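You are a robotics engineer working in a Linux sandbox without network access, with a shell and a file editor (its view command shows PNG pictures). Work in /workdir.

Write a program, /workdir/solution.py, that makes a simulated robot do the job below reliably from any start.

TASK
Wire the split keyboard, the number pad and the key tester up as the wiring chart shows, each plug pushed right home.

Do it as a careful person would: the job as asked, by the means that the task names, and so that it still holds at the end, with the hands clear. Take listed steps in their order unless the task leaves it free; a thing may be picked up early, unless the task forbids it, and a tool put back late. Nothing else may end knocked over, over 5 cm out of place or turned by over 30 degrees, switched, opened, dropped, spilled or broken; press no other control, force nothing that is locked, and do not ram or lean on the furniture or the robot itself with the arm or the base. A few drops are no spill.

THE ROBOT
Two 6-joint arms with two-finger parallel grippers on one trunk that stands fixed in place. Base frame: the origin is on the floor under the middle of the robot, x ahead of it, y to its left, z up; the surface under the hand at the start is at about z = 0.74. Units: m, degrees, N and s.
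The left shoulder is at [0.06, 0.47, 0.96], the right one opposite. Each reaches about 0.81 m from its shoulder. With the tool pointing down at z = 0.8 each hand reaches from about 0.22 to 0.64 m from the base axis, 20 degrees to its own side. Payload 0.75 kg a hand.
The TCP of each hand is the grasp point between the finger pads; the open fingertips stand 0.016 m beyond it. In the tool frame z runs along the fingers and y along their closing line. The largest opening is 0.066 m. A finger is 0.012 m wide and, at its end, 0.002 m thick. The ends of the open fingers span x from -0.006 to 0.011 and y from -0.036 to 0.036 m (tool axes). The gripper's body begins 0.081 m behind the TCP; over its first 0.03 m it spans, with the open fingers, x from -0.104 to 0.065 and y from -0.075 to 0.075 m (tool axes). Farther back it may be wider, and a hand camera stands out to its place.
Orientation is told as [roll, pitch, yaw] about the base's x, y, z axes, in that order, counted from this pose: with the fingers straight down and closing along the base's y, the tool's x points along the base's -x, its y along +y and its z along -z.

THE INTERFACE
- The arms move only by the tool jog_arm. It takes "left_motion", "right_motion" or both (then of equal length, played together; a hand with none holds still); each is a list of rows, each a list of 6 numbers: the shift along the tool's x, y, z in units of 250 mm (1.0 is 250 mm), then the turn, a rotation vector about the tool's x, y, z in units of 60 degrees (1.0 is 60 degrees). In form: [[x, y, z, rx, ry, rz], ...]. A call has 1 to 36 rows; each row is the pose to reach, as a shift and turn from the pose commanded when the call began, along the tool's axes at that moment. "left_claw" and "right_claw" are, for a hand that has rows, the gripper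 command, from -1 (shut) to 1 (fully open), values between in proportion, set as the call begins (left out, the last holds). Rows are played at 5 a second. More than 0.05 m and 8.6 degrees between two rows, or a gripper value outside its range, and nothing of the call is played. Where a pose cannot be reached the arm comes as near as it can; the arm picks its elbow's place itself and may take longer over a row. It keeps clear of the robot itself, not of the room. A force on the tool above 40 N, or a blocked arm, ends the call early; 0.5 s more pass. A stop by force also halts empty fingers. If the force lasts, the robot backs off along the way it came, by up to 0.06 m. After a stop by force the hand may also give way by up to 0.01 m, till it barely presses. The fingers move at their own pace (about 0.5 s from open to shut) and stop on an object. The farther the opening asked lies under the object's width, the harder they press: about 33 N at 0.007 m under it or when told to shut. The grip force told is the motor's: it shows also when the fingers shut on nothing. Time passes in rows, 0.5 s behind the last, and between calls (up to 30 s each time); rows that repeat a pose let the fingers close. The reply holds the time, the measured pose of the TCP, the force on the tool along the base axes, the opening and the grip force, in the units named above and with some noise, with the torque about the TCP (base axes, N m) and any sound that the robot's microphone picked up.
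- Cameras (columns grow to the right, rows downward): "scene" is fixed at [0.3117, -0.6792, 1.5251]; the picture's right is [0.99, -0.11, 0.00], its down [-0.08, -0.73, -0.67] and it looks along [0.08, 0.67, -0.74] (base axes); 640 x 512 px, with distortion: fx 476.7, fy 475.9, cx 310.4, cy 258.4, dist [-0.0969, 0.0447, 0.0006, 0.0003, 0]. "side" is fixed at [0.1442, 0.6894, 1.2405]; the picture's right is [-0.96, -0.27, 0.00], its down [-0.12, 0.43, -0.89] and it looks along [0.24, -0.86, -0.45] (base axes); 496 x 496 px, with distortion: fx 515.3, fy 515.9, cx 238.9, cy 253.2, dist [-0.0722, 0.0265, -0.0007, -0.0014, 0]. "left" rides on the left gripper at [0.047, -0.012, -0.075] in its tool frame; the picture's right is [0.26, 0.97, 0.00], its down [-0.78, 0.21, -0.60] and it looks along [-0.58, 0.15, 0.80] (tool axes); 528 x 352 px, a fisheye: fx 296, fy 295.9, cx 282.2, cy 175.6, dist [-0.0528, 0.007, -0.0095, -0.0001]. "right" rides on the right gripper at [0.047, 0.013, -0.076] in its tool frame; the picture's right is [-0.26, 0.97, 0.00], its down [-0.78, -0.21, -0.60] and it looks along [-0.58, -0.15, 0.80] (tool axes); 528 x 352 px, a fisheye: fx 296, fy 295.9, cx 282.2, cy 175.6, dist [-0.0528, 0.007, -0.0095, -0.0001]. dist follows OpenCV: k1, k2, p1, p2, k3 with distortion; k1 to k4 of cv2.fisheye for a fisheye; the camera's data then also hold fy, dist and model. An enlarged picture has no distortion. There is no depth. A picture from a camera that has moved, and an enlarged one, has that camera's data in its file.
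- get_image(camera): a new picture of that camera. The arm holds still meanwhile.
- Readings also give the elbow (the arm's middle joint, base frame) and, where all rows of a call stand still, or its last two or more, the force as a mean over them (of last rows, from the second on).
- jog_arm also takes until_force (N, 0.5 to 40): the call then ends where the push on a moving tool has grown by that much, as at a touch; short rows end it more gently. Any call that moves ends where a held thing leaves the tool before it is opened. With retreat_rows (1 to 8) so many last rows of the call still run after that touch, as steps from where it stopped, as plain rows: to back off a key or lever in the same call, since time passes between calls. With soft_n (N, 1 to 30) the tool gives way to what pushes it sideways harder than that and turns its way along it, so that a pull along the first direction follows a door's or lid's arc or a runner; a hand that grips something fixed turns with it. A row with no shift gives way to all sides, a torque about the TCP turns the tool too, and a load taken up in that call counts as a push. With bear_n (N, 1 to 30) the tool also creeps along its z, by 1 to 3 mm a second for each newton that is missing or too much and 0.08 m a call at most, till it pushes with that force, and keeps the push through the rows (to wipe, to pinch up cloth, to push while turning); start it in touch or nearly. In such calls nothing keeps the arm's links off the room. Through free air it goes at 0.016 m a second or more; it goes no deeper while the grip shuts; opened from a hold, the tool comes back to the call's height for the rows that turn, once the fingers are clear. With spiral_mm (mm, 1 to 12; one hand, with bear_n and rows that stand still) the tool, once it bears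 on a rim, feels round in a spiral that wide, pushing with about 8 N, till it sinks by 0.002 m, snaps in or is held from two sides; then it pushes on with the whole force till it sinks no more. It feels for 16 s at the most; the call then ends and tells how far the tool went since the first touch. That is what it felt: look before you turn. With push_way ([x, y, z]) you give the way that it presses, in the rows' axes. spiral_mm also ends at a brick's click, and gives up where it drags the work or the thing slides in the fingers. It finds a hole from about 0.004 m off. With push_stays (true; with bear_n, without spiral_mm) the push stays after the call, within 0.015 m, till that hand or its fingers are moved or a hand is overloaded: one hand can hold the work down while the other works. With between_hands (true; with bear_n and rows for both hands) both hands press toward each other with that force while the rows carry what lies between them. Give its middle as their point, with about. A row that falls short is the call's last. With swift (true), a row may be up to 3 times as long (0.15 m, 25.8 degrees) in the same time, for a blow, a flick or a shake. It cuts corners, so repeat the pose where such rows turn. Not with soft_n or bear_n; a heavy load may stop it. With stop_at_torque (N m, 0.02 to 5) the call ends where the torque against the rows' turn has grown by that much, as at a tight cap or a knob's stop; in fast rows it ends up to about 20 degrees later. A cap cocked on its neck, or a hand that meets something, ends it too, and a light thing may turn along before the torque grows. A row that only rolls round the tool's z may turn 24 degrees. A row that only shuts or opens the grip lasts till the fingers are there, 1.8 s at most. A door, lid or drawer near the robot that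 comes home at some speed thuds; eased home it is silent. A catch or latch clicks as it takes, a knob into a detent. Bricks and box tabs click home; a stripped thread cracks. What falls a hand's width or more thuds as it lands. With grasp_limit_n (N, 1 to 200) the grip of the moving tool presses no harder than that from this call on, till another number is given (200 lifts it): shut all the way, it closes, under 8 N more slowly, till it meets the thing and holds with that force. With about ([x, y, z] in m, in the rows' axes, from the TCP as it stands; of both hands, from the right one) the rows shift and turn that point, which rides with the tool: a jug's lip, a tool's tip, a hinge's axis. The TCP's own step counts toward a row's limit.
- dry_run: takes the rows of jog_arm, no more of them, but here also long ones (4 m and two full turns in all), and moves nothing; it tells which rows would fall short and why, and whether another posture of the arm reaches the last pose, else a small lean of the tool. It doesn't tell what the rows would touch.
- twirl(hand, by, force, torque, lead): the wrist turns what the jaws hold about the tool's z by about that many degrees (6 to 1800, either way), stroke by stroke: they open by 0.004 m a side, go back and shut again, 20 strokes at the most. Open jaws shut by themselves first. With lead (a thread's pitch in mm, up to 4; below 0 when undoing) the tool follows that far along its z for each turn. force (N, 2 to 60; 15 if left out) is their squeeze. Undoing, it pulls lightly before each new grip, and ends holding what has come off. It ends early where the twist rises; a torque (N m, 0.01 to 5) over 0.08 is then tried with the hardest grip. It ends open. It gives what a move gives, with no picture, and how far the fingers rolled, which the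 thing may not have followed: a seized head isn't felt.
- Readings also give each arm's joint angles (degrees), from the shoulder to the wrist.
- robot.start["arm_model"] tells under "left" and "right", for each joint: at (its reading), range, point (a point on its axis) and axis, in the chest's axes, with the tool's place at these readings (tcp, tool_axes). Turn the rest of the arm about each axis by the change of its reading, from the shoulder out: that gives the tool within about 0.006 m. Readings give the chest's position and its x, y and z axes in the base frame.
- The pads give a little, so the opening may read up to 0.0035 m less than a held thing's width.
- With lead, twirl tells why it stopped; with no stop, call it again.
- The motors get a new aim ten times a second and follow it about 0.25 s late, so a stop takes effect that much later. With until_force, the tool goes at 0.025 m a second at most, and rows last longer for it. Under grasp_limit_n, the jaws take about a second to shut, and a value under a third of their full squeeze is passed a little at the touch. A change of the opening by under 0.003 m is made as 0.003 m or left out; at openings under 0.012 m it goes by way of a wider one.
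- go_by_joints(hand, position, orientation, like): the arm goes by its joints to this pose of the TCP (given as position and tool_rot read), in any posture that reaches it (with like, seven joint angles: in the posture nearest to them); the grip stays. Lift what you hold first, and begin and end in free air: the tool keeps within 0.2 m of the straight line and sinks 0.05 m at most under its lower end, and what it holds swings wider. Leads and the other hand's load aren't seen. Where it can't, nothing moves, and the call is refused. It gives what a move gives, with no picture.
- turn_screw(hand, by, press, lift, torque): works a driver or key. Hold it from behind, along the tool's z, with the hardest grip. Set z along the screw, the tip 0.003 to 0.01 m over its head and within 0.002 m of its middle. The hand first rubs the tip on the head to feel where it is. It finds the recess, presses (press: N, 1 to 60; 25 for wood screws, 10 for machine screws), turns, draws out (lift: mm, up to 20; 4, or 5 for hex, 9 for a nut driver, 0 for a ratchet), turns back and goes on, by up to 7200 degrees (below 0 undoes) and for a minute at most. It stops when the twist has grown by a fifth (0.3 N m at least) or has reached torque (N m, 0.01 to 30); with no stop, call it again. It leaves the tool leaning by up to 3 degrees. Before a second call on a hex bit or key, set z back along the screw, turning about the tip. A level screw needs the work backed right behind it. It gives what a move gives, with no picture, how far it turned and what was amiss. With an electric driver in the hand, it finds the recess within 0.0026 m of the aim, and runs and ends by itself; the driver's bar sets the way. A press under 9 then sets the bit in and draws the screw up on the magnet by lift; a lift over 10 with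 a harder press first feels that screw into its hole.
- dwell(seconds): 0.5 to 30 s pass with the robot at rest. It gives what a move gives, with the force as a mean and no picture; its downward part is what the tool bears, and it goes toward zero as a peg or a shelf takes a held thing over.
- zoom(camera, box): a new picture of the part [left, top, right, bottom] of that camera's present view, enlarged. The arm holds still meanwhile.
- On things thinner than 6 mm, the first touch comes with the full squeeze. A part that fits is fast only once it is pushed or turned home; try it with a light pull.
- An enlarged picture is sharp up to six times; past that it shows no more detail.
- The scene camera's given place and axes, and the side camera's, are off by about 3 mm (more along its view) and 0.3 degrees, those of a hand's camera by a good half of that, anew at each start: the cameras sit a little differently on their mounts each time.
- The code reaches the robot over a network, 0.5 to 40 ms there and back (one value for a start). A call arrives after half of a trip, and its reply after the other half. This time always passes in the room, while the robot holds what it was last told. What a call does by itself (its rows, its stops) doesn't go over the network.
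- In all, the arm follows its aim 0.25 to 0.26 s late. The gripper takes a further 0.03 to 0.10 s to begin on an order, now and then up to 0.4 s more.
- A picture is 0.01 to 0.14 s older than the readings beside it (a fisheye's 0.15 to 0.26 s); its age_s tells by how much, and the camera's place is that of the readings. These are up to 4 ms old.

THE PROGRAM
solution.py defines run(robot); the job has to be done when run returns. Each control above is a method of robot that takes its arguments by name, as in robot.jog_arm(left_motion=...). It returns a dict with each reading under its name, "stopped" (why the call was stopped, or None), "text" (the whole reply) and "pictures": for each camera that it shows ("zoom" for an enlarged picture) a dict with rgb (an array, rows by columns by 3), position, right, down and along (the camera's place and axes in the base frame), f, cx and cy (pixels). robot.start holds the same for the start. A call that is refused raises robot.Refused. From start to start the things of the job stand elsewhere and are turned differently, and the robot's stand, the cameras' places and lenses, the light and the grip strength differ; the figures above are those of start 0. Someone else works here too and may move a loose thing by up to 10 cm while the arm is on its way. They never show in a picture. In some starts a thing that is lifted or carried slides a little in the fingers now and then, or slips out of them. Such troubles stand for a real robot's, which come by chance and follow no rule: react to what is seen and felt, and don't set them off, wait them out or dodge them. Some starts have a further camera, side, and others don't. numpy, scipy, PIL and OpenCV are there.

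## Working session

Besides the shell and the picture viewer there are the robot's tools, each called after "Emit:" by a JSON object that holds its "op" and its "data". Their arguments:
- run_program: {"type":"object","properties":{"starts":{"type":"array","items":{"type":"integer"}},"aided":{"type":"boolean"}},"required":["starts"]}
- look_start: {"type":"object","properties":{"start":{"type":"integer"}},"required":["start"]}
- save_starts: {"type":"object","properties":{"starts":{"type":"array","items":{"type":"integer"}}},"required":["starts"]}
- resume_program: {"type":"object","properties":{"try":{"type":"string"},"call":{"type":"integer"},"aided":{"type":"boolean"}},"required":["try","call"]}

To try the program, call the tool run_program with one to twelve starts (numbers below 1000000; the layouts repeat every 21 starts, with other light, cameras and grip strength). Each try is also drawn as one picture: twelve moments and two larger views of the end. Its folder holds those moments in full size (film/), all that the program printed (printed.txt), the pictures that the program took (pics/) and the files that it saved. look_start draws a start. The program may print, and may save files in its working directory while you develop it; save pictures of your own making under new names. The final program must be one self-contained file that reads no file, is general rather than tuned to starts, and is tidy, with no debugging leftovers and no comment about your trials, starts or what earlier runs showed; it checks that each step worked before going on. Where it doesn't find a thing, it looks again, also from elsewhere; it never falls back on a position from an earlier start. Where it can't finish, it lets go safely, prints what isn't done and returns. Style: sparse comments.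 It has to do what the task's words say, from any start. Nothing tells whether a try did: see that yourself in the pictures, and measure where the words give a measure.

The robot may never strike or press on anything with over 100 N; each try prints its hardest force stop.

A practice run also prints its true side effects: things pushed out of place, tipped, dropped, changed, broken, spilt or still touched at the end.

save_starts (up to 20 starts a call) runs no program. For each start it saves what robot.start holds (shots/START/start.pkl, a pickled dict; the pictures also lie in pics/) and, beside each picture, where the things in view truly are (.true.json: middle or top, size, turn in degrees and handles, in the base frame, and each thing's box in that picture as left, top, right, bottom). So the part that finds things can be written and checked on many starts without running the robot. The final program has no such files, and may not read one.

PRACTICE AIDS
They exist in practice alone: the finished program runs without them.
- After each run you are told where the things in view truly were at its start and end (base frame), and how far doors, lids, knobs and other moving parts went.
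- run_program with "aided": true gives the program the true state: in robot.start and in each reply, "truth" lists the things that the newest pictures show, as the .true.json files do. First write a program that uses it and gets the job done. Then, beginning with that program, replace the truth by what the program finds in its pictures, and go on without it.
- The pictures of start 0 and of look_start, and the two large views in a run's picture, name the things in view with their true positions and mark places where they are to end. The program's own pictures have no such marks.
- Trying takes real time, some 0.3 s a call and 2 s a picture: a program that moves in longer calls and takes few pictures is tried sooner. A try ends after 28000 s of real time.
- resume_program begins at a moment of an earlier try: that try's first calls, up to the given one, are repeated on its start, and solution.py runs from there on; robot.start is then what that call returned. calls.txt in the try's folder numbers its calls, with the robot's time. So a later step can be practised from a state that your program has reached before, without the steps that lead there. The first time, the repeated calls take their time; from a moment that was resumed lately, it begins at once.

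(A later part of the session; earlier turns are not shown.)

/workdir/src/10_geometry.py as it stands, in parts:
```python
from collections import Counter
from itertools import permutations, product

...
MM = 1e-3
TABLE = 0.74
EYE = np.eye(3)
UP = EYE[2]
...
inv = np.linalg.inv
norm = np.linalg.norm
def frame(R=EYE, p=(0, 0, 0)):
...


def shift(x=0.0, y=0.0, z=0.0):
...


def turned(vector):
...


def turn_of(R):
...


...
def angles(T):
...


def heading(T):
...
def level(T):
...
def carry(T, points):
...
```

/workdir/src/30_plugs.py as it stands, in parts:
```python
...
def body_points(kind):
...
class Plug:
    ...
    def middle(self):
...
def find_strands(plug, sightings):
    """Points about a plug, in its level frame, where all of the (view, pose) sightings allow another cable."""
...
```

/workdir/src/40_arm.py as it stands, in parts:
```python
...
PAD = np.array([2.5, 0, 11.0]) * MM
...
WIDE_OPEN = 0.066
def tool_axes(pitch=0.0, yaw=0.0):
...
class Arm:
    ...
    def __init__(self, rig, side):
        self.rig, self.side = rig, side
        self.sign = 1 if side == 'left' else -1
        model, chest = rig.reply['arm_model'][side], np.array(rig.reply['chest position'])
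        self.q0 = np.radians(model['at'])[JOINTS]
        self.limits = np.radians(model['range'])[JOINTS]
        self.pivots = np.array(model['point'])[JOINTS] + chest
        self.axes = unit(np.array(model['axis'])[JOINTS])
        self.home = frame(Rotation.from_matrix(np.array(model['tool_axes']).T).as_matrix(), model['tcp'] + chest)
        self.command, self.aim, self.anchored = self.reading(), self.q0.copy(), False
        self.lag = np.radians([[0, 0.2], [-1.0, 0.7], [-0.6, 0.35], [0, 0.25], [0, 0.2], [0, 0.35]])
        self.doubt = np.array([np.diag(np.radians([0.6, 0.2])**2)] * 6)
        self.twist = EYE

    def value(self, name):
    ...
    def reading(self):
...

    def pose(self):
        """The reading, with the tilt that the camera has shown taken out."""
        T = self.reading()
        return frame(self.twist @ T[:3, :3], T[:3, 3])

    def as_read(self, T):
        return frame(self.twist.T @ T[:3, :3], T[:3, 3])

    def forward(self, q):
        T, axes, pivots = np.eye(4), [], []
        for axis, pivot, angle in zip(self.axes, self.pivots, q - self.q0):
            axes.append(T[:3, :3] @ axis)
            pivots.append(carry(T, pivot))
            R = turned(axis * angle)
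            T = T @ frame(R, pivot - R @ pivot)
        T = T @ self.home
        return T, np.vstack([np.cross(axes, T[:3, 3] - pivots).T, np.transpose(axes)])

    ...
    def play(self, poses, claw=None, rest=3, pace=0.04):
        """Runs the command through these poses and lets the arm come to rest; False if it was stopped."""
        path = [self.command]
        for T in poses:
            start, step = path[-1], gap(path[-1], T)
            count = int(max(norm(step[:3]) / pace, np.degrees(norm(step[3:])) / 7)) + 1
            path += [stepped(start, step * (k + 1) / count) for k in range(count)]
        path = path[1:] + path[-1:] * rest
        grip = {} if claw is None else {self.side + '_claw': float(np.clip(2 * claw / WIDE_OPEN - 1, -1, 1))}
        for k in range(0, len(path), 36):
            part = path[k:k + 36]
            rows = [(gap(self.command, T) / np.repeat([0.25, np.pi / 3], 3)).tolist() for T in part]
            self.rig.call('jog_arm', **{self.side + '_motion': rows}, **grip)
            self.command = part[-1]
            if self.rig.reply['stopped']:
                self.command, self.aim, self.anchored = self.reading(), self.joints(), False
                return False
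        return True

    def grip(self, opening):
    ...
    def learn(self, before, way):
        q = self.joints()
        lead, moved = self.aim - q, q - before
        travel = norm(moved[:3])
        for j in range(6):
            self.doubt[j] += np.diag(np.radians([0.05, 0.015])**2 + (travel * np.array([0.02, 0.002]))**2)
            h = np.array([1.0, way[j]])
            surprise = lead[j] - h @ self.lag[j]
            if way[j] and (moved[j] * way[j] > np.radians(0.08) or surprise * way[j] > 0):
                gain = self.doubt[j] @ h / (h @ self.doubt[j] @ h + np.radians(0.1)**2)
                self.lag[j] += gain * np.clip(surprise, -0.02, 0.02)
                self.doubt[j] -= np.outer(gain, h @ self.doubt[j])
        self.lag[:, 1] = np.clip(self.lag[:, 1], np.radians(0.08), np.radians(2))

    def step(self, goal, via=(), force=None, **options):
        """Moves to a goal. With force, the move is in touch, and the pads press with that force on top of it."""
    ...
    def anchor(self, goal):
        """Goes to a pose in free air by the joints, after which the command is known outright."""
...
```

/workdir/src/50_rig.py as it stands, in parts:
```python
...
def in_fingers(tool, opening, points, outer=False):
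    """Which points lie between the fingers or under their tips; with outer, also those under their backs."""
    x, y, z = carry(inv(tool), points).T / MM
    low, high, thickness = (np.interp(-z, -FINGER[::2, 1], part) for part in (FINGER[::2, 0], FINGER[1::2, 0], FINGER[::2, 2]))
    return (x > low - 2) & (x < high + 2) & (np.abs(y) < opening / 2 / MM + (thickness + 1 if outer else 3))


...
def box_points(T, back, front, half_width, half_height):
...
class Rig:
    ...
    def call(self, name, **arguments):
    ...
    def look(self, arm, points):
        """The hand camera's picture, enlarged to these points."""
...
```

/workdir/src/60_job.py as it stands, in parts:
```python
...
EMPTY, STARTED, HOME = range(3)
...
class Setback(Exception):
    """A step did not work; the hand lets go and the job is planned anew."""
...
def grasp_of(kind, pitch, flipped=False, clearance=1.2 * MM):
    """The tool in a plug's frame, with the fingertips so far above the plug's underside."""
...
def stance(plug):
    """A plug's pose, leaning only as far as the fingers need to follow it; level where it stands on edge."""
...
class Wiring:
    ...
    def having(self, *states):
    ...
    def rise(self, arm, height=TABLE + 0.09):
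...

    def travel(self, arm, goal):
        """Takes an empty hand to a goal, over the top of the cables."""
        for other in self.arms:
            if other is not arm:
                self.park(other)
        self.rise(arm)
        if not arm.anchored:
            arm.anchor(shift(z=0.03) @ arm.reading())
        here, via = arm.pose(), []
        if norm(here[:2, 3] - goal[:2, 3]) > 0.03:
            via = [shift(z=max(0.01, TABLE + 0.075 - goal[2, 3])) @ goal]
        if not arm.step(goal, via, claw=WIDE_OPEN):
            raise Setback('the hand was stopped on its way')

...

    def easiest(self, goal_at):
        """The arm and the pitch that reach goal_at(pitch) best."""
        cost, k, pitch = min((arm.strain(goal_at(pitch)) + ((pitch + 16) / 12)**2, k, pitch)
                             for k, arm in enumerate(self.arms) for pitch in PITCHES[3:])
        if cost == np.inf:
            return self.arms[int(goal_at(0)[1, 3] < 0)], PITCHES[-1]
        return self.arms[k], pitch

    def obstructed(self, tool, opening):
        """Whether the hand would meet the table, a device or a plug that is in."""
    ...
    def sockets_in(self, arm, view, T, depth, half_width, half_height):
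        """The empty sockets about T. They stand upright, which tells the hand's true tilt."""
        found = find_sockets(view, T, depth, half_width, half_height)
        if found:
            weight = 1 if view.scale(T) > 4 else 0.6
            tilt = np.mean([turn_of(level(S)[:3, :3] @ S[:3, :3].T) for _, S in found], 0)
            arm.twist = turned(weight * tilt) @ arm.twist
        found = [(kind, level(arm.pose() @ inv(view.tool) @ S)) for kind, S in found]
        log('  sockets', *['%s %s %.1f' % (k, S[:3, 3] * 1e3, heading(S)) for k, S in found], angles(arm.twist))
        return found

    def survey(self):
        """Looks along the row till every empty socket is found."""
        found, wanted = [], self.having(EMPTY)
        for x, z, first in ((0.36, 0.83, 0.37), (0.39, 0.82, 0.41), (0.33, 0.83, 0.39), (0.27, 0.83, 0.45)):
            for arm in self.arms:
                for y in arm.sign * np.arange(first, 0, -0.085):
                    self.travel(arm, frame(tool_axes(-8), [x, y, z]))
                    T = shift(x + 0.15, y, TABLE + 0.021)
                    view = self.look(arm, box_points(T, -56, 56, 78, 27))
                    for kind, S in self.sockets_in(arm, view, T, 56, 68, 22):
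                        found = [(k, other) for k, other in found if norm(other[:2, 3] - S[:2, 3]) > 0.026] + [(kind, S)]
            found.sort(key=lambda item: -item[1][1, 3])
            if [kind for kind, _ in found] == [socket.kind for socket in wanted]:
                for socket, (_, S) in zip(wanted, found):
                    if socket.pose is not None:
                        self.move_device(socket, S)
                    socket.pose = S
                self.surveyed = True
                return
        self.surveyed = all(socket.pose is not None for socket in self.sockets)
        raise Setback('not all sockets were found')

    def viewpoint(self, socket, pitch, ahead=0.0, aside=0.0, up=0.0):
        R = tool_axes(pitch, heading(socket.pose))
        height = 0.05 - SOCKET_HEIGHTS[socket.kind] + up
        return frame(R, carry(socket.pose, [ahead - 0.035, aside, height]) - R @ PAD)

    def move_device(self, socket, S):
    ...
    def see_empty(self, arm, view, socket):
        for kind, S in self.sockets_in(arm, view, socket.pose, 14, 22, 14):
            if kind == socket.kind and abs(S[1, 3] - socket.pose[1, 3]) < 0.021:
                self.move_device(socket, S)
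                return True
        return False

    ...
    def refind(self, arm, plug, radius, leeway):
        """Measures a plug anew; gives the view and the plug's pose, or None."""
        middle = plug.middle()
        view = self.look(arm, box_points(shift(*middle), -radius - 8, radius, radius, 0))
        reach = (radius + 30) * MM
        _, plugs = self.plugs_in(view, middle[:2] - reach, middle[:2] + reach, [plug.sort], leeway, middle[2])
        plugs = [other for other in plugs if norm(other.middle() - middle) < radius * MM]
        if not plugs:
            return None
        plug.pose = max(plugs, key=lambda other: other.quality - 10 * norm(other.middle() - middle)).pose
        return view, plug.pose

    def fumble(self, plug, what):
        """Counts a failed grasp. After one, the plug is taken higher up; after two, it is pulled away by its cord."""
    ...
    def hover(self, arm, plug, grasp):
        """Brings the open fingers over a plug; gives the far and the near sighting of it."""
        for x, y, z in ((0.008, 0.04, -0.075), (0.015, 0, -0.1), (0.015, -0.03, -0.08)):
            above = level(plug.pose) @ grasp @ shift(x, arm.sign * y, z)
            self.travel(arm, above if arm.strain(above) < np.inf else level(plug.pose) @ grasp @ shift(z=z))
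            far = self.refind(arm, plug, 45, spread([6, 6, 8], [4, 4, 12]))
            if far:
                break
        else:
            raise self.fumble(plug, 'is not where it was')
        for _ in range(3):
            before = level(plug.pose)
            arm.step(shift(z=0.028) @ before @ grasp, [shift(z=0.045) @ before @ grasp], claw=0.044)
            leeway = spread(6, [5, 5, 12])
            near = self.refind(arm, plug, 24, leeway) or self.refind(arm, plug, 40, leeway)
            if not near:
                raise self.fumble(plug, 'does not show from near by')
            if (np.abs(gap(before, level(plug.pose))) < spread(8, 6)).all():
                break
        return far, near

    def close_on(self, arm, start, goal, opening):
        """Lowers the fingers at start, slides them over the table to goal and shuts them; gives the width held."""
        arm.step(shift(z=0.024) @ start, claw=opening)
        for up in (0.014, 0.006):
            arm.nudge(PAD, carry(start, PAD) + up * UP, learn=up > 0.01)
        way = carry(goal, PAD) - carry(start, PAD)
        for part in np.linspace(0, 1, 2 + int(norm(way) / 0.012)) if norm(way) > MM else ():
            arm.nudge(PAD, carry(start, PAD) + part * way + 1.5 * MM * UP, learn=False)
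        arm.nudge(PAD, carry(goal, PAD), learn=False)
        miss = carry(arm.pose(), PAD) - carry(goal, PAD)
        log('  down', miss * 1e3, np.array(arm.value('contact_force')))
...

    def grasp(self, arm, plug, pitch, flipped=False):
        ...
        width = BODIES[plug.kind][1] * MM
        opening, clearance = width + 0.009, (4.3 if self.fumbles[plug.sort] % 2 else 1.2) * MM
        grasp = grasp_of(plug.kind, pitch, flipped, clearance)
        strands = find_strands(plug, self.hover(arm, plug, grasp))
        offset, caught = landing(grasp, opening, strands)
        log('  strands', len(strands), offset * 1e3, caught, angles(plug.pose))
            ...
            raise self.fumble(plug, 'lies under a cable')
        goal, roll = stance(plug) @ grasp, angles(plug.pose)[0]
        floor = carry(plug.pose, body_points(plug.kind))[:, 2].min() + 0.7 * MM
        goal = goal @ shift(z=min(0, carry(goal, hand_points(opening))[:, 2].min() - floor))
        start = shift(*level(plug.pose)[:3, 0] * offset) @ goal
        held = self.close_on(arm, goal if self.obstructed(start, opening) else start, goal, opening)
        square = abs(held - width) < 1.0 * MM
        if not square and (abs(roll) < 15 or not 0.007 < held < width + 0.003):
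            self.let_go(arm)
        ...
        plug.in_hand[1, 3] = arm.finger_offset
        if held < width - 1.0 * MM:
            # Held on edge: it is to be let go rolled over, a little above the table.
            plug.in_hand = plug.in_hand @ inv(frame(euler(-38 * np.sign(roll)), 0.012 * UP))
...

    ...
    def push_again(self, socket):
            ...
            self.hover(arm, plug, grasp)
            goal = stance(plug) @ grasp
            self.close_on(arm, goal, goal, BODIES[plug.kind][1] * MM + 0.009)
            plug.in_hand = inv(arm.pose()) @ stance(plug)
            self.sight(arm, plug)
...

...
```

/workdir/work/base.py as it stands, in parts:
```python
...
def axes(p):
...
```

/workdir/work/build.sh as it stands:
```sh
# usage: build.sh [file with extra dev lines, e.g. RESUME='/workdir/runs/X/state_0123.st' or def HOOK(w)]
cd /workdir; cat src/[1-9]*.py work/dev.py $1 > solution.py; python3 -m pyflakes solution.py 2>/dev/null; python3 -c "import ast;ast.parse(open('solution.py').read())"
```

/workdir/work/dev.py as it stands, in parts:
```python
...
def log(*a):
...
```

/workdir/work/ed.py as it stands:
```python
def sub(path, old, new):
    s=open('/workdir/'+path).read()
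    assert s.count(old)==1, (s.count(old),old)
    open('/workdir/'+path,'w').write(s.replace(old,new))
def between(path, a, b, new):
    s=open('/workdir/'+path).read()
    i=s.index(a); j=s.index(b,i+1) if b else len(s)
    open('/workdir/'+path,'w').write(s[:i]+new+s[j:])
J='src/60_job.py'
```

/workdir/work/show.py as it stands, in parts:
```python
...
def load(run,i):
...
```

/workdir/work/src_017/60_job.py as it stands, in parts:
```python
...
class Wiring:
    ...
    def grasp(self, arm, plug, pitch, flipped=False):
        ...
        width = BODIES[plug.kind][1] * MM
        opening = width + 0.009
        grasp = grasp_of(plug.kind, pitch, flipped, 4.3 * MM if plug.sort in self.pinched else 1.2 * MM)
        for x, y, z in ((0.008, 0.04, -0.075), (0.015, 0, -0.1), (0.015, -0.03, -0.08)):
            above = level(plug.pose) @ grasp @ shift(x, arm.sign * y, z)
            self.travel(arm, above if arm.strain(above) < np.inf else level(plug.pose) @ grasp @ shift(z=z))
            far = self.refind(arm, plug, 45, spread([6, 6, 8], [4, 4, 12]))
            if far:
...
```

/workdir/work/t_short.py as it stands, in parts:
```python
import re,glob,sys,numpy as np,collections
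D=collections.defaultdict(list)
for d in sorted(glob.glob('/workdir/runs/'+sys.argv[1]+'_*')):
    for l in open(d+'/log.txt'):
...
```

```bash
cd /workdir && cp -r src work/src_019 && cd work && cat > e1.py <<'E'
from ed import *
A='src/40_arm.py'
sub('src/10_geometry.py',"from collections import Counter\n","import re\nfrom collections import Counter\n")
sub(A,"        self.twist = EYE\n","        self.tilt, self.spin = EYE, EYE\n")
between(A,"    def pose(self):","    def forward(",'''    def pose(self):
        """The reading, with the tilt and the spin about the tool's axis that the camera has shown."""
        T = self.reading()
        return frame(self.tilt @ T[:3, :3] @ self.spin, T[:3, 3])

    def as_read(self, T):
        return frame(self.tilt.T @ T[:3, :3] @ self.spin.T, T[:3, 3])

    def correct(self, turn):
        """Takes in that the hand is truly turned by this much more, about the base's axes."""
        R = turned(turn) @ self.pose()[:3, :3]
        self.spin = self.spin @ turned(UP * turn[2] / R[2, 2])
        self.tilt = R @ (self.reading()[:3, :3] @ self.spin).T

''')
sub(A,'lets the arm come to rest; False if it was stopped."""','lets the arm come to rest; False if it ended early."""')
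between(A,"            self.rig.call('jog_arm'","        return True\n",'''            reply = self.rig.call('jog_arm', **{self.side + '_motion': rows}, **grip)
            short = re.search(r'out of reach.*?row (\\d+)', reply['text'])
            self.command = self.reading() if reply['stopped'] else part[int(short[1]) - 1 if short else -1]
            if reply['stopped'] or short:
                self.anchored = False
                return False
''')
sub(A,"""        travel = norm(moved[:3])
""","""        travel = norm(moved[:3])
        if np.abs(lead - self.lag[:, 0] - way * self.lag[:, 1]).max() > np.radians(2.5):
            self.anchored = False
            return
""")
sub('src/50_rig.py','''    """Which points lie between the fingers or under their tips; with outer, also those under their backs."""''','''    """Which points lie between the fingers or at their tips; with outer, also those under their backs."""''')
sub('src/50_rig.py',"    return (x > low - 2) & (x < high + 2) & (np.abs(y)","    return (x > low - 2) & (x < high + 2) & (z < 24) & (np.abs(y)")
between(J,"    def travel(self","    def easiest(",'''    def fly(self, arm, goal):
        """Takes an empty hand to a goal over the top of the cables; by its joints where the straight way is barred."""
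        above = shift(z=max(0.01, TABLE + 0.075 - goal[2, 3])) @ goal
        for by_joints in (False, True):
            self.rise(arm)
            if by_joints or not arm.anchored:
                arm.anchor(shift(z=0.03) @ (arm.as_read(above) if by_joints else arm.reading()))
            via = [above] if norm(arm.pose()[:2, 3] - goal[:2, 3]) > 0.03 else []
            if arm.step(goal, via, claw=WIDE_OPEN) and arm.anchored:
                return
            if self.rig.reply['stopped']:
                raise Setback('the hand was stopped on its way')
        if norm(arm.pose()[:3, 3] - goal[:3, 3]) > 0.03:
            raise Setback('the hand cannot get there')

    def park(self, arm):
        goal = frame(tool_axes(5), [0.32, arm.sign * 0.36, TABLE + 0.26])
        if norm(arm.pose()[:3, 3] - goal[:3, 3]) > 0.04:
            self.fly(arm, goal)

    def travel(self, arm, goal):
        self.park(self.arms[arm is self.arms[0]])
        self.fly(arm, goal)

''')
sub(J,"""            tilt = np.mean([turn_of(level(S)[:3, :3] @ S[:3, :3].T) for _, S in found], 0)
            arm.twist = turned(weight * tilt) @ arm.twist
""","""            arm.correct(weight * np.mean([turn_of(level(S)[:3, :3] @ S[:3, :3].T) for _, S in found], 0))
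""")
sub(J,"for k, S in found], angles(arm.twist))","for k, S in found], angles(arm.tilt), '%.1f' % heading(arm.spin))")
between(J,"    def survey(self):","            found.sort(",'''    def scan(self, arm, x, z, first):
        """One hand's pass along the row. A socket that shows from two places tells the hand's true heading."""
        sightings, errors = [], []
        for y in arm.sign * np.arange(first, -0.02, -0.07):
            self.travel(arm, frame(tool_axes(-8), [x, y, z]))
            T, place = shift(x + 0.15, y, TABLE + 0.021), arm.pose()[:3, 3]
            for kind, S in self.sockets_in(arm, self.look(arm, box_points(T, -56, 56, 78, 27)), T, 56, 68, 22):
                for other_kind, other, before in sightings:
                    seen, true = (other - S)[:3, 3] + place - before, place - before
                    if other_kind == kind and abs((other - S)[1, 3]) < 0.015 and norm(true) > 0.04:
                        errors.append(np.arctan2(np.cross(seen, true)[2], seen[:2] @ true[:2]))
                sightings.append((kind, S, place))
        error = np.median(errors or [0]) * UP
        log('  yaw', np.degrees(errors))
        arm.correct(error)
        return [(kind, frame(turned(error), place) @ shift(*-place) @ S) for kind, S, place in sightings]

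    def survey(self):
        """Looks along the row till every empty socket is found."""
        found, wanted = [], self.having(EMPTY)
        for station in ((0.36, 0.83, 0.4), (0.39, 0.82, 0.43), (0.33, 0.83, 0.37), (0.27, 0.83, 0.45)):
            for kind, S in [sighting for arm in self.arms for sighting in self.scan(arm, *station)]:
                found = [(k, other) for k, other in found if norm(other[:2, 3] - S[:2, 3]) > 0.026] + [(kind, S)]
''')
sub(J,"""        return frame(R, carry(socket.pose, [ahead - 0.035, aside, height]) - R @ PAD)
""","""        T = frame(R, carry(socket.pose, [ahead - 0.035, aside, height]) - R @ PAD)
        while self.obstructed(T, WIDE_OPEN):
            T = shift(-0.002, 0, 0.004) @ T
        return T
""")
sub(J,"""            if kind == socket.kind and abs(S[1, 3] - socket.pose[1, 3]) < 0.021:""","""            if kind == socket.kind and abs(S[1, 3] - socket.pose[1, 3]) < (0.021 if kind == 'usb_a' else 0.03):""")
sub(J,"""        plugs = [other for other in plugs if norm(other.middle() - middle) < radius * MM]
""","""        plugs = [other for other in plugs
                 if norm(other.middle() - middle) < radius * MM and abs(heading(inv(plug.pose) @ other.pose)) < 35]
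""")
sub(J,"""            before = level(plug.pose)
            arm.step(shift(z=0.028) @ before @ grasp, [shift(z=0.045) @ before @ grasp], claw=0.044)
""","""            before = level(plug.pose)
            if not arm.step(shift(z=0.028) @ before @ grasp, [shift(z=0.045) @ before @ grasp], claw=0.044):
                raise self.fumble(plug, 'cannot be reached')
""")
sub(J,"""        arm.step(shift(z=0.024) @ start, claw=opening)
""","""        if not (arm.step(shift(z=0.024) @ start, claw=opening) and arm.anchored):
            raise Setback('the hand did not get over the plug')
""")
sub(J,"""        opening, clearance = width + 0.009, (4.3 if self.fumbles[plug.sort] % 2 else 1.2) * MM
        grasp = grasp_of(plug.kind, pitch, flipped, clearance)
        strands = find_strands(plug, self.hover(arm, plug, grasp))
""","""        opening = width + 0.009
        strands = find_strands(plug, self.hover(arm, plug, grasp_of(plug.kind, pitch, flipped)))
        roll = angles(plug.pose)[0]
        clearance = -1.0 if abs(roll) > 15 else 4.3 if self.fumbles[plug.sort] % 2 else 1.2
        grasp = grasp_of(plug.kind, pitch, flipped, clearance * MM)
""")
sub(J,"""        goal, roll = stance(plug) @ grasp, angles(plug.pose)[0]
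        floor = carry(plug.pose, body_points(plug.kind))[:, 2].min() + 0.7 * MM
""","""        goal = stance(plug) @ grasp
        floor = carry(plug.pose, body_points(plug.kind))[:, 2].min() + (clearance - 0.5) * MM
""")
sub(J,"        square = abs(held - width) < 1.0 * MM\n","        square = -1.0 < (held - width) / MM < 0.6\n")
sub(J,"""        if held < width - 1.0 * MM:
            # Held on edge""","""        if not square:
            # Held on edge""")
E
python3 e1.py && sh build.sh && grep -n "twist\|self.aim" ../src/*.py
```

```text
../src/40_arm.py:26:        self.command, self.aim, self.anchored = self.reading(), self.q0.copy(), False
../src/40_arm.py:111:        lead, moved = self.aim - q, q - before
../src/40_arm.py:135:        self.aim = end + self.lag[:, 0] + way * self.lag[:, 1]
../src/40_arm.py:138:            self.aim += J.T @ np.r_[force, np.cross(T[:3, :3] @ PAD, force)] / STIFFNESS
../src/40_arm.py:139:        done = self.play(path + [self.forward(self.aim)[0]], **options)
../src/40_arm.py:151:        self.aim = q + np.r_[need, 0, 0, 0] + self.lag[:, 0] + way * self.lag[:, 1]
../src/40_arm.py:152:        done = self.play([self.forward(self.aim)[0]])
```

Emit:
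{"op": "run_program", "data": {"starts": [14,10,17,18,19,2], "aided": true}}

```text
start 14: the program ran to its end; ended at 758 s after 631 calls; force stops 0; side effects: none; picture: runs/020_start14/film.png
truly, at the start (base frame, m): red cable middle [0.344, 0.296, 0.743]; red plug middle [0.429, 0.361, 0.745], turned -81.0 degrees; red plug middle [0.445, 0.262, 0.745], turned -81.0 degrees; yellow cable middle [0.387, 0.164, 0.743]; yellow plug middle [0.483, 0.21, 0.744], turned -92.0 degrees; yellow plug middle [0.478, 0.11, 0.744], turned -92.0 degrees; blue cable middle [0.36, 0.075, 0.743]; blue plug middle [0.477, 0.158, 0.744], turned -96.0 degrees; blue plug middle [0.454, -0.03, 0.744], turned -96.0 degrees; green cable middle [0.353, -0.184, 0.743]; green plug middle [0.41, -0.091, 0.745], turned -59.0 degrees; green plug middle [0.461, -0.176, 0.745], turned -59.0 degrees; power pack middle [0.591, 0.355, 0.773], turned -83.0 degrees; main keyboard half middle [0.571, -0.045, 0.761], turned -86.0 degrees; key tester middle [0.589, 0.232, 0.767], turned -85.0 degrees; number pad middle [0.573, 0.096, 0.761], turned -89.0 degrees
truly, at the end (base frame, m): red cable middle [0.443, 0.318, 0.755]; red plug middle [0.536, 0.358, 0.768], turned -90.0 degrees; red plug middle [0.536, 0.277, 0.768], turned -90.0 degrees; yellow cable middle [0.444, 0.139, 0.751]; yellow plug middle [0.536, 0.193, 0.768], turned -90.0 degrees; yellow plug middle [0.535, 0.095, 0.755], turned -90.0 degrees; blue cable middle [0.435, 0.117, 0.75]; blue plug middle [0.536, 0.235, 0.768], turned -90.0 degrees; blue plug middle [0.534, -0.012, 0.755], turned -90.0 degrees; green cable middle [0.442, -0.126, 0.747]; green plug middle [0.538, -0.087, 0.755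], turned -90.0 degrees; green plug middle [0.538, -0.167, 0.755], turned -90.0 degrees; power pack middle [0.599, 0.358, 0.773], turned -90.0 degrees; key tester middle [0.599, 0.235, 0.767], turned -90.0 degrees; second keyboard half middle [0.599, -0.207, 0.761], turned -90.0 degrees

start 10: the program ran to its end; ended at 646 s after 546 calls; force stops 0; side effects: none; picture: runs/020_start10/film.png
truly, at the start (base frame, m): red cable middle [0.271, 0.157, 0.743]; red plug middle [0.367, 0.2, 0.745], turned -93.0 degrees; red plug middle [0.363, 0.099, 0.746], turned -96.0 degrees; yellow cable middle [0.339, 0.062, 0.744]; yellow plug middle [0.429, 0.106, 0.744], turned -87.0 degrees; yellow plug middle [0.433, 0.006, 0.744], turned -87.0 degrees; blue cable middle [0.275, -0.131, 0.742]; blue plug middle [0.387, -0.043, 0.744], turned -93.0 degrees; blue plug middle [0.374, -0.232, 0.744], turned -93.0 degrees; green cable middle [0.321, -0.312, 0.743]; green plug middle [0.419, -0.264, 0.745], turned -91.0 degrees; green plug middle [0.417, -0.364, 0.745], turned -91.0 degrees; power pack middle [0.522, 0.248, 0.773], turned -88.0 degrees; key tester middle [0.529, 0.123, 0.767], turned -98.0 degrees; main keyboard half middle [0.537, -0.148, 0.761], turned -81.0 degrees; number pad middle [0.548, -0.014, 0.761], turned -90.0 degrees
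truly, at the end (base frame, m): red cable middle [0.393, 0.206, 0.755]; red plug middle [0.486, 0.246, 0.768], turned -90.0 degrees; red plug middle [0.486, 0.163, 0.768], turned -90.0 degrees; yellow cable middle [0.395, 0.046, 0.751]; yellow plug middle [0.486, 0.08, 0.768], turned -90.0 degrees; yellow plug middle [0.485, -0.014, 0.755], turned -90.0 degrees; blue cable middle [0.385, 0.008, 0.751]; blue plug middle [0.486, 0.122, 0.769], turned -90.0 degrees; blue plug middle [0.484, -0.109, 0.755], turned -90.0 degrees; green cable middle [0.392, -0.223, 0.747]; green plug middle [0.488, -0.183, 0.755], turned -90.0 degrees; green plug middle [0.488, -0.265, 0.755], turned -90.0 degrees; second keyboard half middle [0.549, -0.305, 0.761], turned -90.0 degrees; power pack middle [0.549, 0.246, 0.773], turned -90.0 degrees; main keyboard half middle [0.549, -0.143, 0.761], turned -90.0 degrees; key tester middle [0.549, 0.121, 0.767], turned -90.0 degrees

start 17: the program ran to its end; ended at 700 s after 580 calls; force stops 0; side effects: none; picture: runs/020_start17/film.png
truly, at the start (base frame, m): red cable middle [0.267, 0.127, 0.744]; red plug middle [0.367, 0.166, 0.745], turned -92.0 degrees; red plug middle [0.356, 0.077, 0.746], turned -90.0 degrees; yellow cable middle [0.337, 0.088, 0.743]; yellow plug middle [0.429, 0.142, 0.744], turned -87.0 degrees; yellow plug middle [0.433, 0.042, 0.744], turned -88.0 degrees; blue cable middle [0.3, -0.132, 0.742]; blue plug middle [0.415, -0.049, 0.744], turned -96.0 degrees; blue plug middle [0.395, -0.237, 0.744], turned -96.0 degrees; green cable middle [0.297, -0.337, 0.743]; green plug middle [0.389, -0.279, 0.745], turned -85.0 degrees; green plug middle [0.397, -0.379, 0.745],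 turned -85.0 degrees; main keyboard half middle [0.539, -0.146, 0.761], turned -85.0 degrees; number pad middle [0.548, -0.014, 0.761], turned -90.0 degrees; second keyboard half middle [0.531, -0.322, 0.761], turned -94.0 degrees; key tester middle [0.537, 0.121, 0.767], turned -93.0 degrees
truly, at the end (base frame, m): red cable middle [0.392, 0.203, 0.754]; red plug middle [0.486, 0.242, 0.768], turned -90.0 degrees; red plug middle [0.486, 0.163, 0.768], turned -90.0 degrees; yellow cable middle [0.392, 0.033, 0.751]; yellow plug middle [0.486, 0.079, 0.768], turned -90.0 degrees; yellow plug middle [0.485, -0.014, 0.755], turned -90.0 degrees; blue cable middle [0.385, 0.008, 0.751]; blue plug middle [0.486, 0.121, 0.768], turned -90.0 degrees; blue plug middle [0.485, -0.108, 0.755], turned -91.0 degrees; green cable middle [0.392, -0.232, 0.748]; green plug middle [0.488, -0.183, 0.755], turned -90.0 degrees; green plug middle [0.488, -0.282, 0.755], turned -90.0 degrees; second keyboard half middle [0.549, -0.322, 0.761], turned -90.0 degrees; power pack middle [0.549, 0.243, 0.773], turned -90.0 degrees; main keyboard half middle [0.549, -0.143, 0.761], turned -90.0 degrees; key tester middle [0.549, 0.121, 0.767], turned -90.0 degrees

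start 18: the program ran to its end; ended at 647 s after 533 calls; force stops 0; side effects: none; picture: runs/020_start18/film.png
truly, at the start (base frame, m): red cable middle [0.274, 0.155, 0.744]; red plug middle [0.385, 0.159, 0.745], turned -114.0 degrees; red plug middle [0.329, 0.062, 0.746], turned -122.0 degrees; yellow cable middle [0.318, 0.066, 0.743]; yellow plug middle [0.41, 0.12, 0.744], turned -88.0 degrees; yellow plug middle [0.412, 0.02, 0.744], turned -88.0 degrees; blue cable middle [0.293, -0.129, 0.742]; blue plug middle [0.397, -0.033, 0.744], turned -89.0 degrees; blue plug middle [0.399, -0.222, 0.744], turned -89.0 degrees; green cable middle [0.333, -0.338, 0.743]; green plug middle [0.425, -0.281, 0.745], turned -86.0 degrees; green plug middle [0.433, -0.381, 0.745], turned -86.0 degrees; key tester middle [0.531, 0.129, 0.767], turned -87.0 degrees; power pack middle [0.548, 0.25, 0.773], turned -90.0 degrees; number pad middle [0.544, -0.017, 0.761], turned -84.0 degrees; main keyboard half middle [0.548, -0.153, 0.761], turned -90.0 degrees
truly, at the end (base frame, m): red cable middle [0.393, 0.21, 0.755]; red plug middle [0.486, 0.25, 0.768], turned -90.0 degrees; red plug middle [0.486, 0.171, 0.768], turned -90.0 degrees; yellow cable middle [0.393, 0.038, 0.751]; yellow plug middle [0.486, 0.087, 0.768], turned -90.0 degrees; yellow plug middle [0.485, -0.013, 0.755], turned -90.0 degrees; blue cable middle [0.388, 0.007, 0.752]; blue plug middle [0.486, 0.129, 0.768], turned -90.0 degrees; blue plug middle [0.484, -0.119, 0.755], turned -90.0 degrees; green cable middle [0.392, -0.229, 0.747]; green plug middle [0.488, -0.193, 0.755], turned -90.0 degrees; green plug middle [0.488, -0.268, 0.755], turned -90.0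 degrees; second keyboard half middle [0.549, -0.308, 0.761], turned -90.0 degrees; power pack middle [0.549, 0.25, 0.773], turned -90.0 degrees; main keyboard half middle [0.549, -0.153, 0.761], turned -90.0 degrees; key tester middle [0.549, 0.129, 0.767], turned -90.0 degrees

start 19: the program ran to its end; ended at 797 s after 650 calls; force stops 0; side effects: none; picture: runs/020_start19/film.png
truly, at the start (base frame, m): red cable middle [0.342, 0.18, 0.743]; red plug middle [0.416, 0.257, 0.745], turned -71.0 degrees; red plug middle [0.448, 0.162, 0.745], turned -72.0 degrees; yellow cable middle [0.288, 0.195, 0.744]; yellow plug middle [0.395, 0.214, 0.745], turned -106.0 degrees; yellow plug middle [0.36, 0.119, 0.745], turned -107.0 degrees; blue cable middle [0.318, -0.007, 0.742]; blue plug middle [0.425, 0.086, 0.744], turned -91.0 degrees; blue plug middle [0.421, -0.103, 0.744], turned -91.0 degrees; green cable middle [0.32, -0.218, 0.743]; green plug middle [0.409, -0.155, 0.745], turned -83.0 degrees; green plug middle [0.422, -0.254, 0.745], turned -83.0 degrees; main keyboard half middle [0.523, -0.163, 0.761], turned -94.0 degrees; number pad middle [0.536, -0.026, 0.761], turned -85.0 degrees; second keyboard half middle [0.529, -0.312, 0.761], turned -91.0 degrees; power pack middle [0.548, 0.25, 0.773], turned -90.0 degrees
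truly, at the end (base frame, m): red cable middle [0.393, 0.206, 0.754]; red plug middle [0.486, 0.25, 0.768], turned -90.0 degrees; red plug middle [0.486, 0.162, 0.768], turned -90.0 degrees; yellow cable middle [0.393, 0.029, 0.751]; yellow plug middle [0.486, 0.078, 0.768], turned -90.0 degrees; yellow plug middle [0.485, -0.023, 0.755], turned -90.0 degrees; blue cable middle [0.391, 0.004, 0.752]; blue plug middle [0.486, 0.12, 0.768], turned -90.0 degrees; blue plug middle [0.484, -0.128, 0.755], turned -94.0 degrees; green cable middle [0.392, -0.236, 0.747]; green plug middle [0.488, -0.204, 0.755], turned -90.0 degrees; green plug middle [0.488, -0.272, 0.755], turned -90.0 degrees; second keyboard half middle [0.549, -0.312, 0.761], turned -90.0 degrees; power pack middle [0.549, 0.25, 0.773], turned -90.0 degrees; main keyboard half middle [0.549, -0.164, 0.761], turned -90.0 degrees; key tester middle [0.549, 0.12, 0.767], turned -90.0 degrees

start 2: the program ran to its end; ended at 694 s after 570 calls; force stops 0; side effects: none; picture: runs/020_start2/film.png
truly, at the start (base frame, m): red cable middle [0.289, 0.156, 0.743]; red plug middle [0.37, 0.225, 0.745], turned -78.0 degrees; red plug middle [0.391, 0.127, 0.745], turned -78.0 degrees; yellow cable middle [0.299, 0.108, 0.744]; yellow plug middle [0.386, 0.169, 0.744], turned -83.0 degrees; yellow plug middle [0.397, 0.07, 0.744], turned -83.0 degrees; blue cable middle [0.247, -0.062, 0.741]; blue plug middle [0.371, 0.012, 0.744], turned -100.0 degrees; blue plug middle [0.327, -0.186, 0.745], turned -109.0 degrees; green cable middle [0.29, -0.216, 0.743]; green plug middle [0.352, -0.124, 0.745], turned -61.0 degrees; green plug middle [0.397, -0.217, 0.745], turned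 -63.0 degrees; main keyboard half middle [0.541, -0.107, 0.761], turned -90.0 degrees; number pad middle [0.548, 0.036, 0.761], turned -90.0 degrees; power pack middle [0.541, 0.289, 0.773], turned -84.0 degrees; key tester middle [0.546, 0.171, 0.767], turned -91.0 degrees
truly, at the end (base frame, m): red cable middle [0.393, 0.248, 0.755]; red plug middle [0.486, 0.291, 0.768], turned -89.0 degrees; red plug middle [0.486, 0.212, 0.768], turned -90.0 degrees; yellow cable middle [0.393, 0.086, 0.752]; yellow plug middle [0.486, 0.128, 0.768], turned -90.0 degrees; yellow plug middle [0.485, 0.036, 0.755], turned -90.0 degrees; blue cable middle [0.387, 0.05, 0.751]; blue plug middle [0.486, 0.17, 0.768], turned -90.0 degrees; blue plug middle [0.484, -0.073, 0.755], turned -90.0 degrees; green cable middle [0.392, -0.192, 0.747]; green plug middle [0.488, -0.148, 0.755], turned -90.0 degrees; green plug middle [0.488, -0.238, 0.755], turned -90.0 degrees; power pack middle [0.549, 0.291, 0.773], turned -90.0 degrees; second keyboard half middle [0.549, -0.278, 0.761], turned -90.0 degrees; key tester middle [0.549, 0.17, 0.767], turned -90.0 degrees; main keyboard half middle [0.549, -0.107, 0.761], turned -90.0 degrees
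```

```bash
cd /workdir; python3 work/sum.py 020; grep -h "yaw" runs/020*/log.txt; cat runs/020*/printed.txt | head
```

```text
== 020_start10
26 power pack OUT (377,207|-2) 2.71 left -16 0.0 g10.1 e3 P19 c0.1
42 key tester POWER (377,97|-48) 2.51 left -16 0.0 land+6/0 g10.1 e3 P19 c0.0
57 key tester USB 2 (443,117|3) 2.68 left -16 0.0 g15.1 e3 P22 c0.1
71 number pad USB (446,15|5) 2.72 right -20 0.0 g12.0 e3 P16 c-0.2
85 key tester USB 1 (401,-36|-2) 2.52 left -20 0.1 g15.1 e3 P19 c-0.5
99 main half USB (372,-230|-69) 2.61 right -16 0.0 g12.0 e3 P16 c-0.2
112 main half LINK (422,-276|-4) 2.63 right -12 0.1 g9.0 e2 P22 c0.1
124 second half LINK (419,-376|-36) 2.70 right -16 0.0 g9.0 e1 P19 c0.1 c0.1 c0.0 c-0.3 c0.2 c-0.2 c-0.1 c0.0 c0.1
== 020_start14
25 key tester USB 2 (497,228|1) 2.55 left -16 0.0 g14.9 e3 P16 c0.0
46 number pad USB (495,119|5) 2.67 left -16 0.0 g12.0 e5 P16 c-0.1
64 power pack OUT (428,389|11) 2.58 left -4 0.9 g9.9 e3 P16 c1.6 c1.6
76 again power pack OUT 1.5976605138717166 g9.9 e3 P30(miss [9.1, 2.4, 0.0]) c-0.8
90 key tester POWER (476,269|-12) 2.71 left -12 0.1 g9.9 e2 P19 c0.1
103 key tester USB 1 (501,172|0) 2.64 left -16 0.0 g14.9 e3 P16 c0.1
124 main half USB (477,-20|-23) 2.62 right -36 2.3 g12.0 e5 P12 c-0.1
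146 main half LINK (415,-86|29) 2.57 right -16 0.0 g8.8 e3 P22 c0.4
159 second half LINK (469,-176|-4) 2.66 right -16 0.0 g8.8 e2 P22 c0.2 c-0.6 c0.1 c-0.0 c-0.0 c-0.1 c-0.1 c0.3 c0.2
== 020_start17
26 power pack OUT (374,163|-2) 2.68 left -16 0.0 g9.8 e2 P19 c0.2
41 key tester POWER (365,69|-49) 2.64 left -16 0.0 roll2/10 g9.8 e3 P19 c0.1
58 key tester USB 2 (436,139|2) 2.60 left -16 0.0 g14.9 !!the yellow plug sits badly in the fingers lay(448,81|0)
68 number pad USB (443,42|13) 2.71 right -20 0.1 g12.0 e3 P16 c-0.2
83 key tester USB 2 (445,87|3) 2.63 left -20 0.0 g14.9 e3 P16 c-0.0
97 key tester USB 1 (423,-52|-6) 2.55 left -24 0.5 g14.9 e3 P16 c0.1
111 main half USB (394,-221|-64) 2.53 right -16 0.0 g12.0 e4 P16 c-0.2
126 main half LINK (392,-280|2) 2.52 right -8 0.3 g8.9 e2 P19 c0.1
137 second half LINK (403,-378|-47) 2.69 right -16 0.0 g8.9 e2 P19 c0.1 c0.1 c0.2 c0.1 c-0.1 c-0.2 c-0.1 c0.1 c0.1
== 020_start18
26 power pack OUT (385,146|-25) 2.66 left -12 0.1 g9.8 e3 P19 c0.1
42 key tester POWER (321,45|-67) 2.63 left -16 0.0 g9.8 e2 P19 c0.1
56 key tester USB 2 (414,116|0) 2.71 left -16 0.0 g14.7 e3 P16 c-0.1
70 number pad USB (419,13|0) 2.74 right -20 0.0 g11.9 e3 P19 c-0.1
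85 key tester USB 1 (399,-38|-2) 2.62 left -16 0.0 g14.7 e2 P16 c-0.1
99 main half USB (402,-214|-61) 2.62 right -16 0.0 g11.9 e4 P16 c-0.1
114 main half LINK (432,-283|1) 2.36 right -12 0.1 g8.8 e2 P19 c0.2
125 second half LINK (439,-381|-34) 2.67 right -16 0.0 g8.8 e2 P19 c0.2 c0.2 c0.1 c-0.1 c-0.1 c-0.1 c-0.1 c0.2 c0.3
== 020_start19
30 key tester USB 2 (399,206|-17) 2.70 left -12 0.1 g14.9 e3 P16 c-0.1
51 number pad USB (381,95|4) 2.72 left -32 2.5 land-6/190 g12.0 e6 P13 c-0.0
70 power pack OUT (418,256|18) 2.72 left -16 0.0 g9.9 e3 P16 c0.2
91 key tester POWER (454,165|9) 2.68 left -16 0.0 g9.9 e3 P19 c0.2
105 main half LINK (413,-150|7) 2.63 right -16 0.0 g8.8 e1 P19 c0.1
116 second half LINK (425,-248|11) 2.29 right -12 0.2 g8.8 e2 P19 c0.1
135 key tester USB 1 (409,63|-21) 2.56 left -16 0.0 land+12/250 !!the blue plug lies under a cable
147 main half USB (431,-100|-1) 2.68 right -16 0.0 g12.0 e3 P19 c-0.1
160 key tester USB 1 (411,66|0) 2.60 left -20 0.0 DRAG(b) g3.2 lay(374,126|0)
163 key tester USB 1 (320,154|52) 2.65 left -20 0.0 g14.9 e3 P16 c-0.0 c0.2 c0.2 c-0.0 c-0.1 c-0.0 c0.4 c0.1 c0.1
== 020_start2
25 power pack OUT (380,233|13) 2.71 left -16 0.0 g9.9 e2 P16 c0.2
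39 key tester POWER (408,127|-22) 2.62 left -16 0.0 g9.7 e2 P19 c0.1
52 key tester USB 2 (453,203|-11) 2.49 left -16 0.0 land+12/586 !!the yellow plug lies under a cable
59 number pad USB (408,73|-20) 2.65 left -16 0.0 g12.0 e8 P16 c-0.1
78 key tester USB 2 (444,238|27) 2.58 left -20 0.0 DRAG(y) g1.7 lay(398,129|0)
83 key tester USB 2 (337,187|62) 2.60 left -20 0.0 g14.8 e3 P16 c-0.1
97 key tester USB 1 (382,12|-7) 2.57 left -16 0.0 g15.0 e3 P16 c-0.1
110 main half USB (302,-176|-83) 2.71 right -16 0.0 g12.0 e4 P19 c-0.1
124 main half LINK (347,-111|30) 2.66 right -16 0.0 g8.8 e2 P19 c0.2
136 second half LINK (408,-225|-13) 2.66 right -16 0.0 g8.8 e2 P19 c0.2 c0.2 c0.1 c-0.1 c-0.1 c-0.1 c-0.1 c0.2 c0.2
  yaw [6.5 6.2 5.6 4.9]
  yaw [-4. -3.6]
  yaw [12.6 12.5 12. 11.3 11.8 11.7 10.6]
  yaw [-4. -4.3]
  yaw [1.1 1.8 1.6 1.9]
  yaw [-1.1 -3.2 -2.4]
  yaw [-5.7 -5.3 -4.9 -4.5 -4.7 -4.1]
  yaw [-1.4 -0.9 -1.6 -2.2 -2.2]
  yaw [1. 1. 1.5 1.8]
  yaw [-2.1 -1.9 -2. ]
  yaw [2.4 3.3 3.6 3.3]
  yaw [5.5 5.6 5. ]
```

```bash
cd /workdir && awk '/^pic 72 /,/^pic 87 /' runs/020_start14/log.txt | cut -c1-200; cat > work/t_tr.py <<'E'
import pickle,sys,glob,numpy as np
run,name=sys.argv[1],sys.argv[3].split(',')
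last=None
for i in eval(sys.argv[2]):
    f=glob.glob('/workdir/runs/%s/%03d_*.pkl'%(run,i))[0]
    p,d=pickle.load(open(f,'rb'))
    s=' | '.join('%s %s y%s t%s'%(t['name'],t['centre'],t.get('yaw'),t.get('tilt')) for t in d['truth'] if any(n in t['name'] for n in name))
    if s!=last: print(i,s)
    last=s
E
python3 work/t_tr.py 020_start14 "range(72,88)" "red plug,power pack"; python3 work/t_tr.py 020_start19 "range(156,183)" "blue plug"; cd work; python3 show.py 020_start14 "[74,75,76,77,78,84]" 3 0.8 0.7
```

```text
pic 72 call 279 t 340
  hand [-13.2 -0.7 12.2] [-0.5 3.1 -0.5] 0.91
  sock [0.1 0.1 0.1] 0.89 0.96 [94.9 38.8] TIP [-0.4 -0.1 -0.3] [-0. -0.3 -0.3]
  enter 0 [0. 0.] [-0.4 -0.1 -0.3] [-3.8 0. 0.9]
pic 73 call 281 t 342
  hand [-13.2 -0.7 12.2] [-0.5 3.1 -0.5] 0.90
  sock [0.1 0.3 0.1] 0.91 1.00 [96.7 35.6] TIP [0.5 -0. -0.3] [0. 0.1 -0. ]
  enter 3 [0. 0.] [0.5 -0. -0.3] [-6.4 -0.2 1.4]
pic 74 call 283 t 343
  hand [-13.2 -0.7 12.3] [-0.5 3.1 -0.5] 0.91
  sock [-0.1 0.1 -0. ] 0.92 1.00 [96.3 29.2] TIP [2. 0. -0.3] [-0.1 0.1 -0.2]
  enter 6 [0. 0.] [2. 0. -0.3] [-7.8 -1.1 -1.7]
   [286 jog_arm t=347.0] heard: snap
  pressed 16 [8.1 0.2 0.5] 1
pic 75 call 292 t 354
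  check power pack OUT 0.92 1.00 0.94 [-1.2 0.1 -0.5] [-1.6 0.1 0. ]
pic 76 call 295 t 356
  check power pack OUT 0.93 1.00 0.94 [-0.9 0.1 -0.8] [-1.6 0.1 -0. ]
ROUND 3 call 295
JOB again power pack OUT 1.5976605138717166
pic 77 call 297 t 358
  plug red barrel [549.6 343.3 768.3] [-1. 0.6 -0.4] 1.64 0.90
pic 78 call 299 t 360
  plug red barrel [549.5 343.1 769.3] [-1.6 -0. -0.6] 1.64 0.94
  down [-0.8 -0.8 0.4] [-2.7 1.1 -0.2]
  grip 9.9 33.1
pic 79 call 305 t 367
  hand [-10.5 -0.4 18.9] [-0.5 15.9 0.4] 0.93
  pressed 30 [9.1 2.4 0. ] 0
pic 80 call 315 t 379
  hand [-10.4 -0.6 19. ] [-0.7 16.1 -0.4] 0.91
pic 81 call 319 t 383
  check power pack OUT 0.81 1.00 0.95 [0.6 -0.1 0.2] [0.8 -0. 0. ]
ROUND 4 call 319
pic 82 call 322 t 386
  plug red barrel [470.2 278.1 739.5] [0.5 3.7 -14.5] 1.76 0.89
  plug red barrel [555.7 378.8 746.7] [0. -0.1 -78.5] 1.23 0.34
pic 83 call 324 t 389
  plug blue usb_a [509.4 167.9 744.6] [0.2 0.1 -0.2] 1.80 0.89
  plug blue usb_c [508.3 169.5 746.5] [1.4 -0.5 0.9] 1.80 0.58
  plug red barrel [476.2 269.8 741.4] [4. 0.7 -12.2] 1.78 0.96
pic 84 call 326 t 392
  plug blue usb_a [498.9 -26. 744.5] [-0.7 -3.4 -1.2] 1.80 0.55
  plug blue usb_c [496.2 -24.3 748.4] [1.4 -3.5 0.1] 1.80 0.91
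pic 85 call 329 t 398
  plug green jack [464.3 -172.9 740.8] [-4.4 2.6 28.7] 1.75 0.78
pic 86 call 331 t 400
pic 87 call 333 t 402
72 red plug [0.527, 0.358, 0.767] y-90.0 t91 | red plug [0.448, 0.262, 0.745] y-101.0 t90 | power pack [0.599, 0.358, 0.773] y-90.0 t0
73 red plug [0.528, 0.358, 0.768] y-90.0 t91 | red plug [0.448, 0.262, 0.745] y-101.0 t90 | power pack [0.599, 0.358, 0.773] y-90.0 t0
74 red plug [0.529, 0.358, 0.768] y-90.0 t91 | red plug [0.448, 0.262, 0.745] y-102.0 t90 | power pack [0.599, 0.358, 0.773] y-90.0 t0
75 red plug [0.535, 0.358, 0.768] y-90.0 t91 | red plug [0.449, 0.261, 0.745] y-106.0 t90 | power pack [0.599, 0.358, 0.773] y-90.0 t0
79 red plug [0.535, 0.358, 0.767] y-89.0 t92 | red plug [0.449, 0.261, 0.745] y-107.0 t90 | power pack [0.599, 0.358, 0.773] y-90.0 t0
80 red plug [0.536, 0.358, 0.768] y-90.0 t90 | red plug [0.449, 0.261, 0.745] y-107.0 t90 | power pack [0.599, 0.358, 0.773] y-90.0 t0
84 red plug [0.536, 0.358, 0.768] y-90.0 t90 | red plug [0.449, 0.261, 0.745] y-107.0 t90
85 red plug [0.536, 0.358, 0.768] y-90.0 t90 | red plug [0.449, 0.261, 0.745] y-107.0 t90 | power pack [0.599, 0.358, 0.773] y-90.0 t0
156 blue plug [0.407, 0.068, 0.744] y-93.0 t90 | blue plug [0.477, -0.127, 0.755] y-91.0 t91
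157 blue plug [0.407, 0.068, 0.744] y-92.0 t90 | blue plug [0.479, -0.129, 0.755] y-91.0 t91
158 blue plug [0.407, 0.068, 0.744] y-92.0 t90 | blue plug [0.479, -0.128, 0.755] y-91.0 t91
159 blue plug [0.408, 0.068, 0.744] y-90.0 t90 | blue plug [0.485, -0.129, 0.755] y-90.0 t90
163 blue plug [0.322, 0.147, 0.744] y-37.0 t90 | blue plug [0.484, -0.128, 0.755] y-94.0 t90
167 blue plug [0.312, 0.152, 0.787] y-35.0 t90 | blue plug [0.484, -0.128, 0.755] y-94.0 t90
168 blue plug [0.455, 0.121, 0.767] y-89.0 t91 | blue plug [0.484, -0.128, 0.755] y-94.0 t90
169 blue plug [0.465, 0.122, 0.765] y-89.0 t91 | blue plug [0.484, -0.128, 0.755] y-94.0 t90
170 blue plug [0.472, 0.12, 0.768] y-89.0 t91 | blue plug [0.484, -0.128, 0.755] y-94.0 t90
171 blue plug [0.477, 0.12, 0.767] y-89.0 t91 | blue plug [0.484, -0.128, 0.755] y-94.0 t90
172 blue plug [0.478, 0.12, 0.768] y-89.0 t91 | blue plug [0.484, -0.128, 0.755] y-94.0 t90
173 blue plug [0.479, 0.12, 0.768] y-90.0 t91 | blue plug [0.484, -0.128, 0.755] y-94.0 t90
174 blue plug [0.486, 0.12, 0.768] y-90.0 t91 | blue plug [0.484, -0.128, 0.755] y-94.0 t90
```

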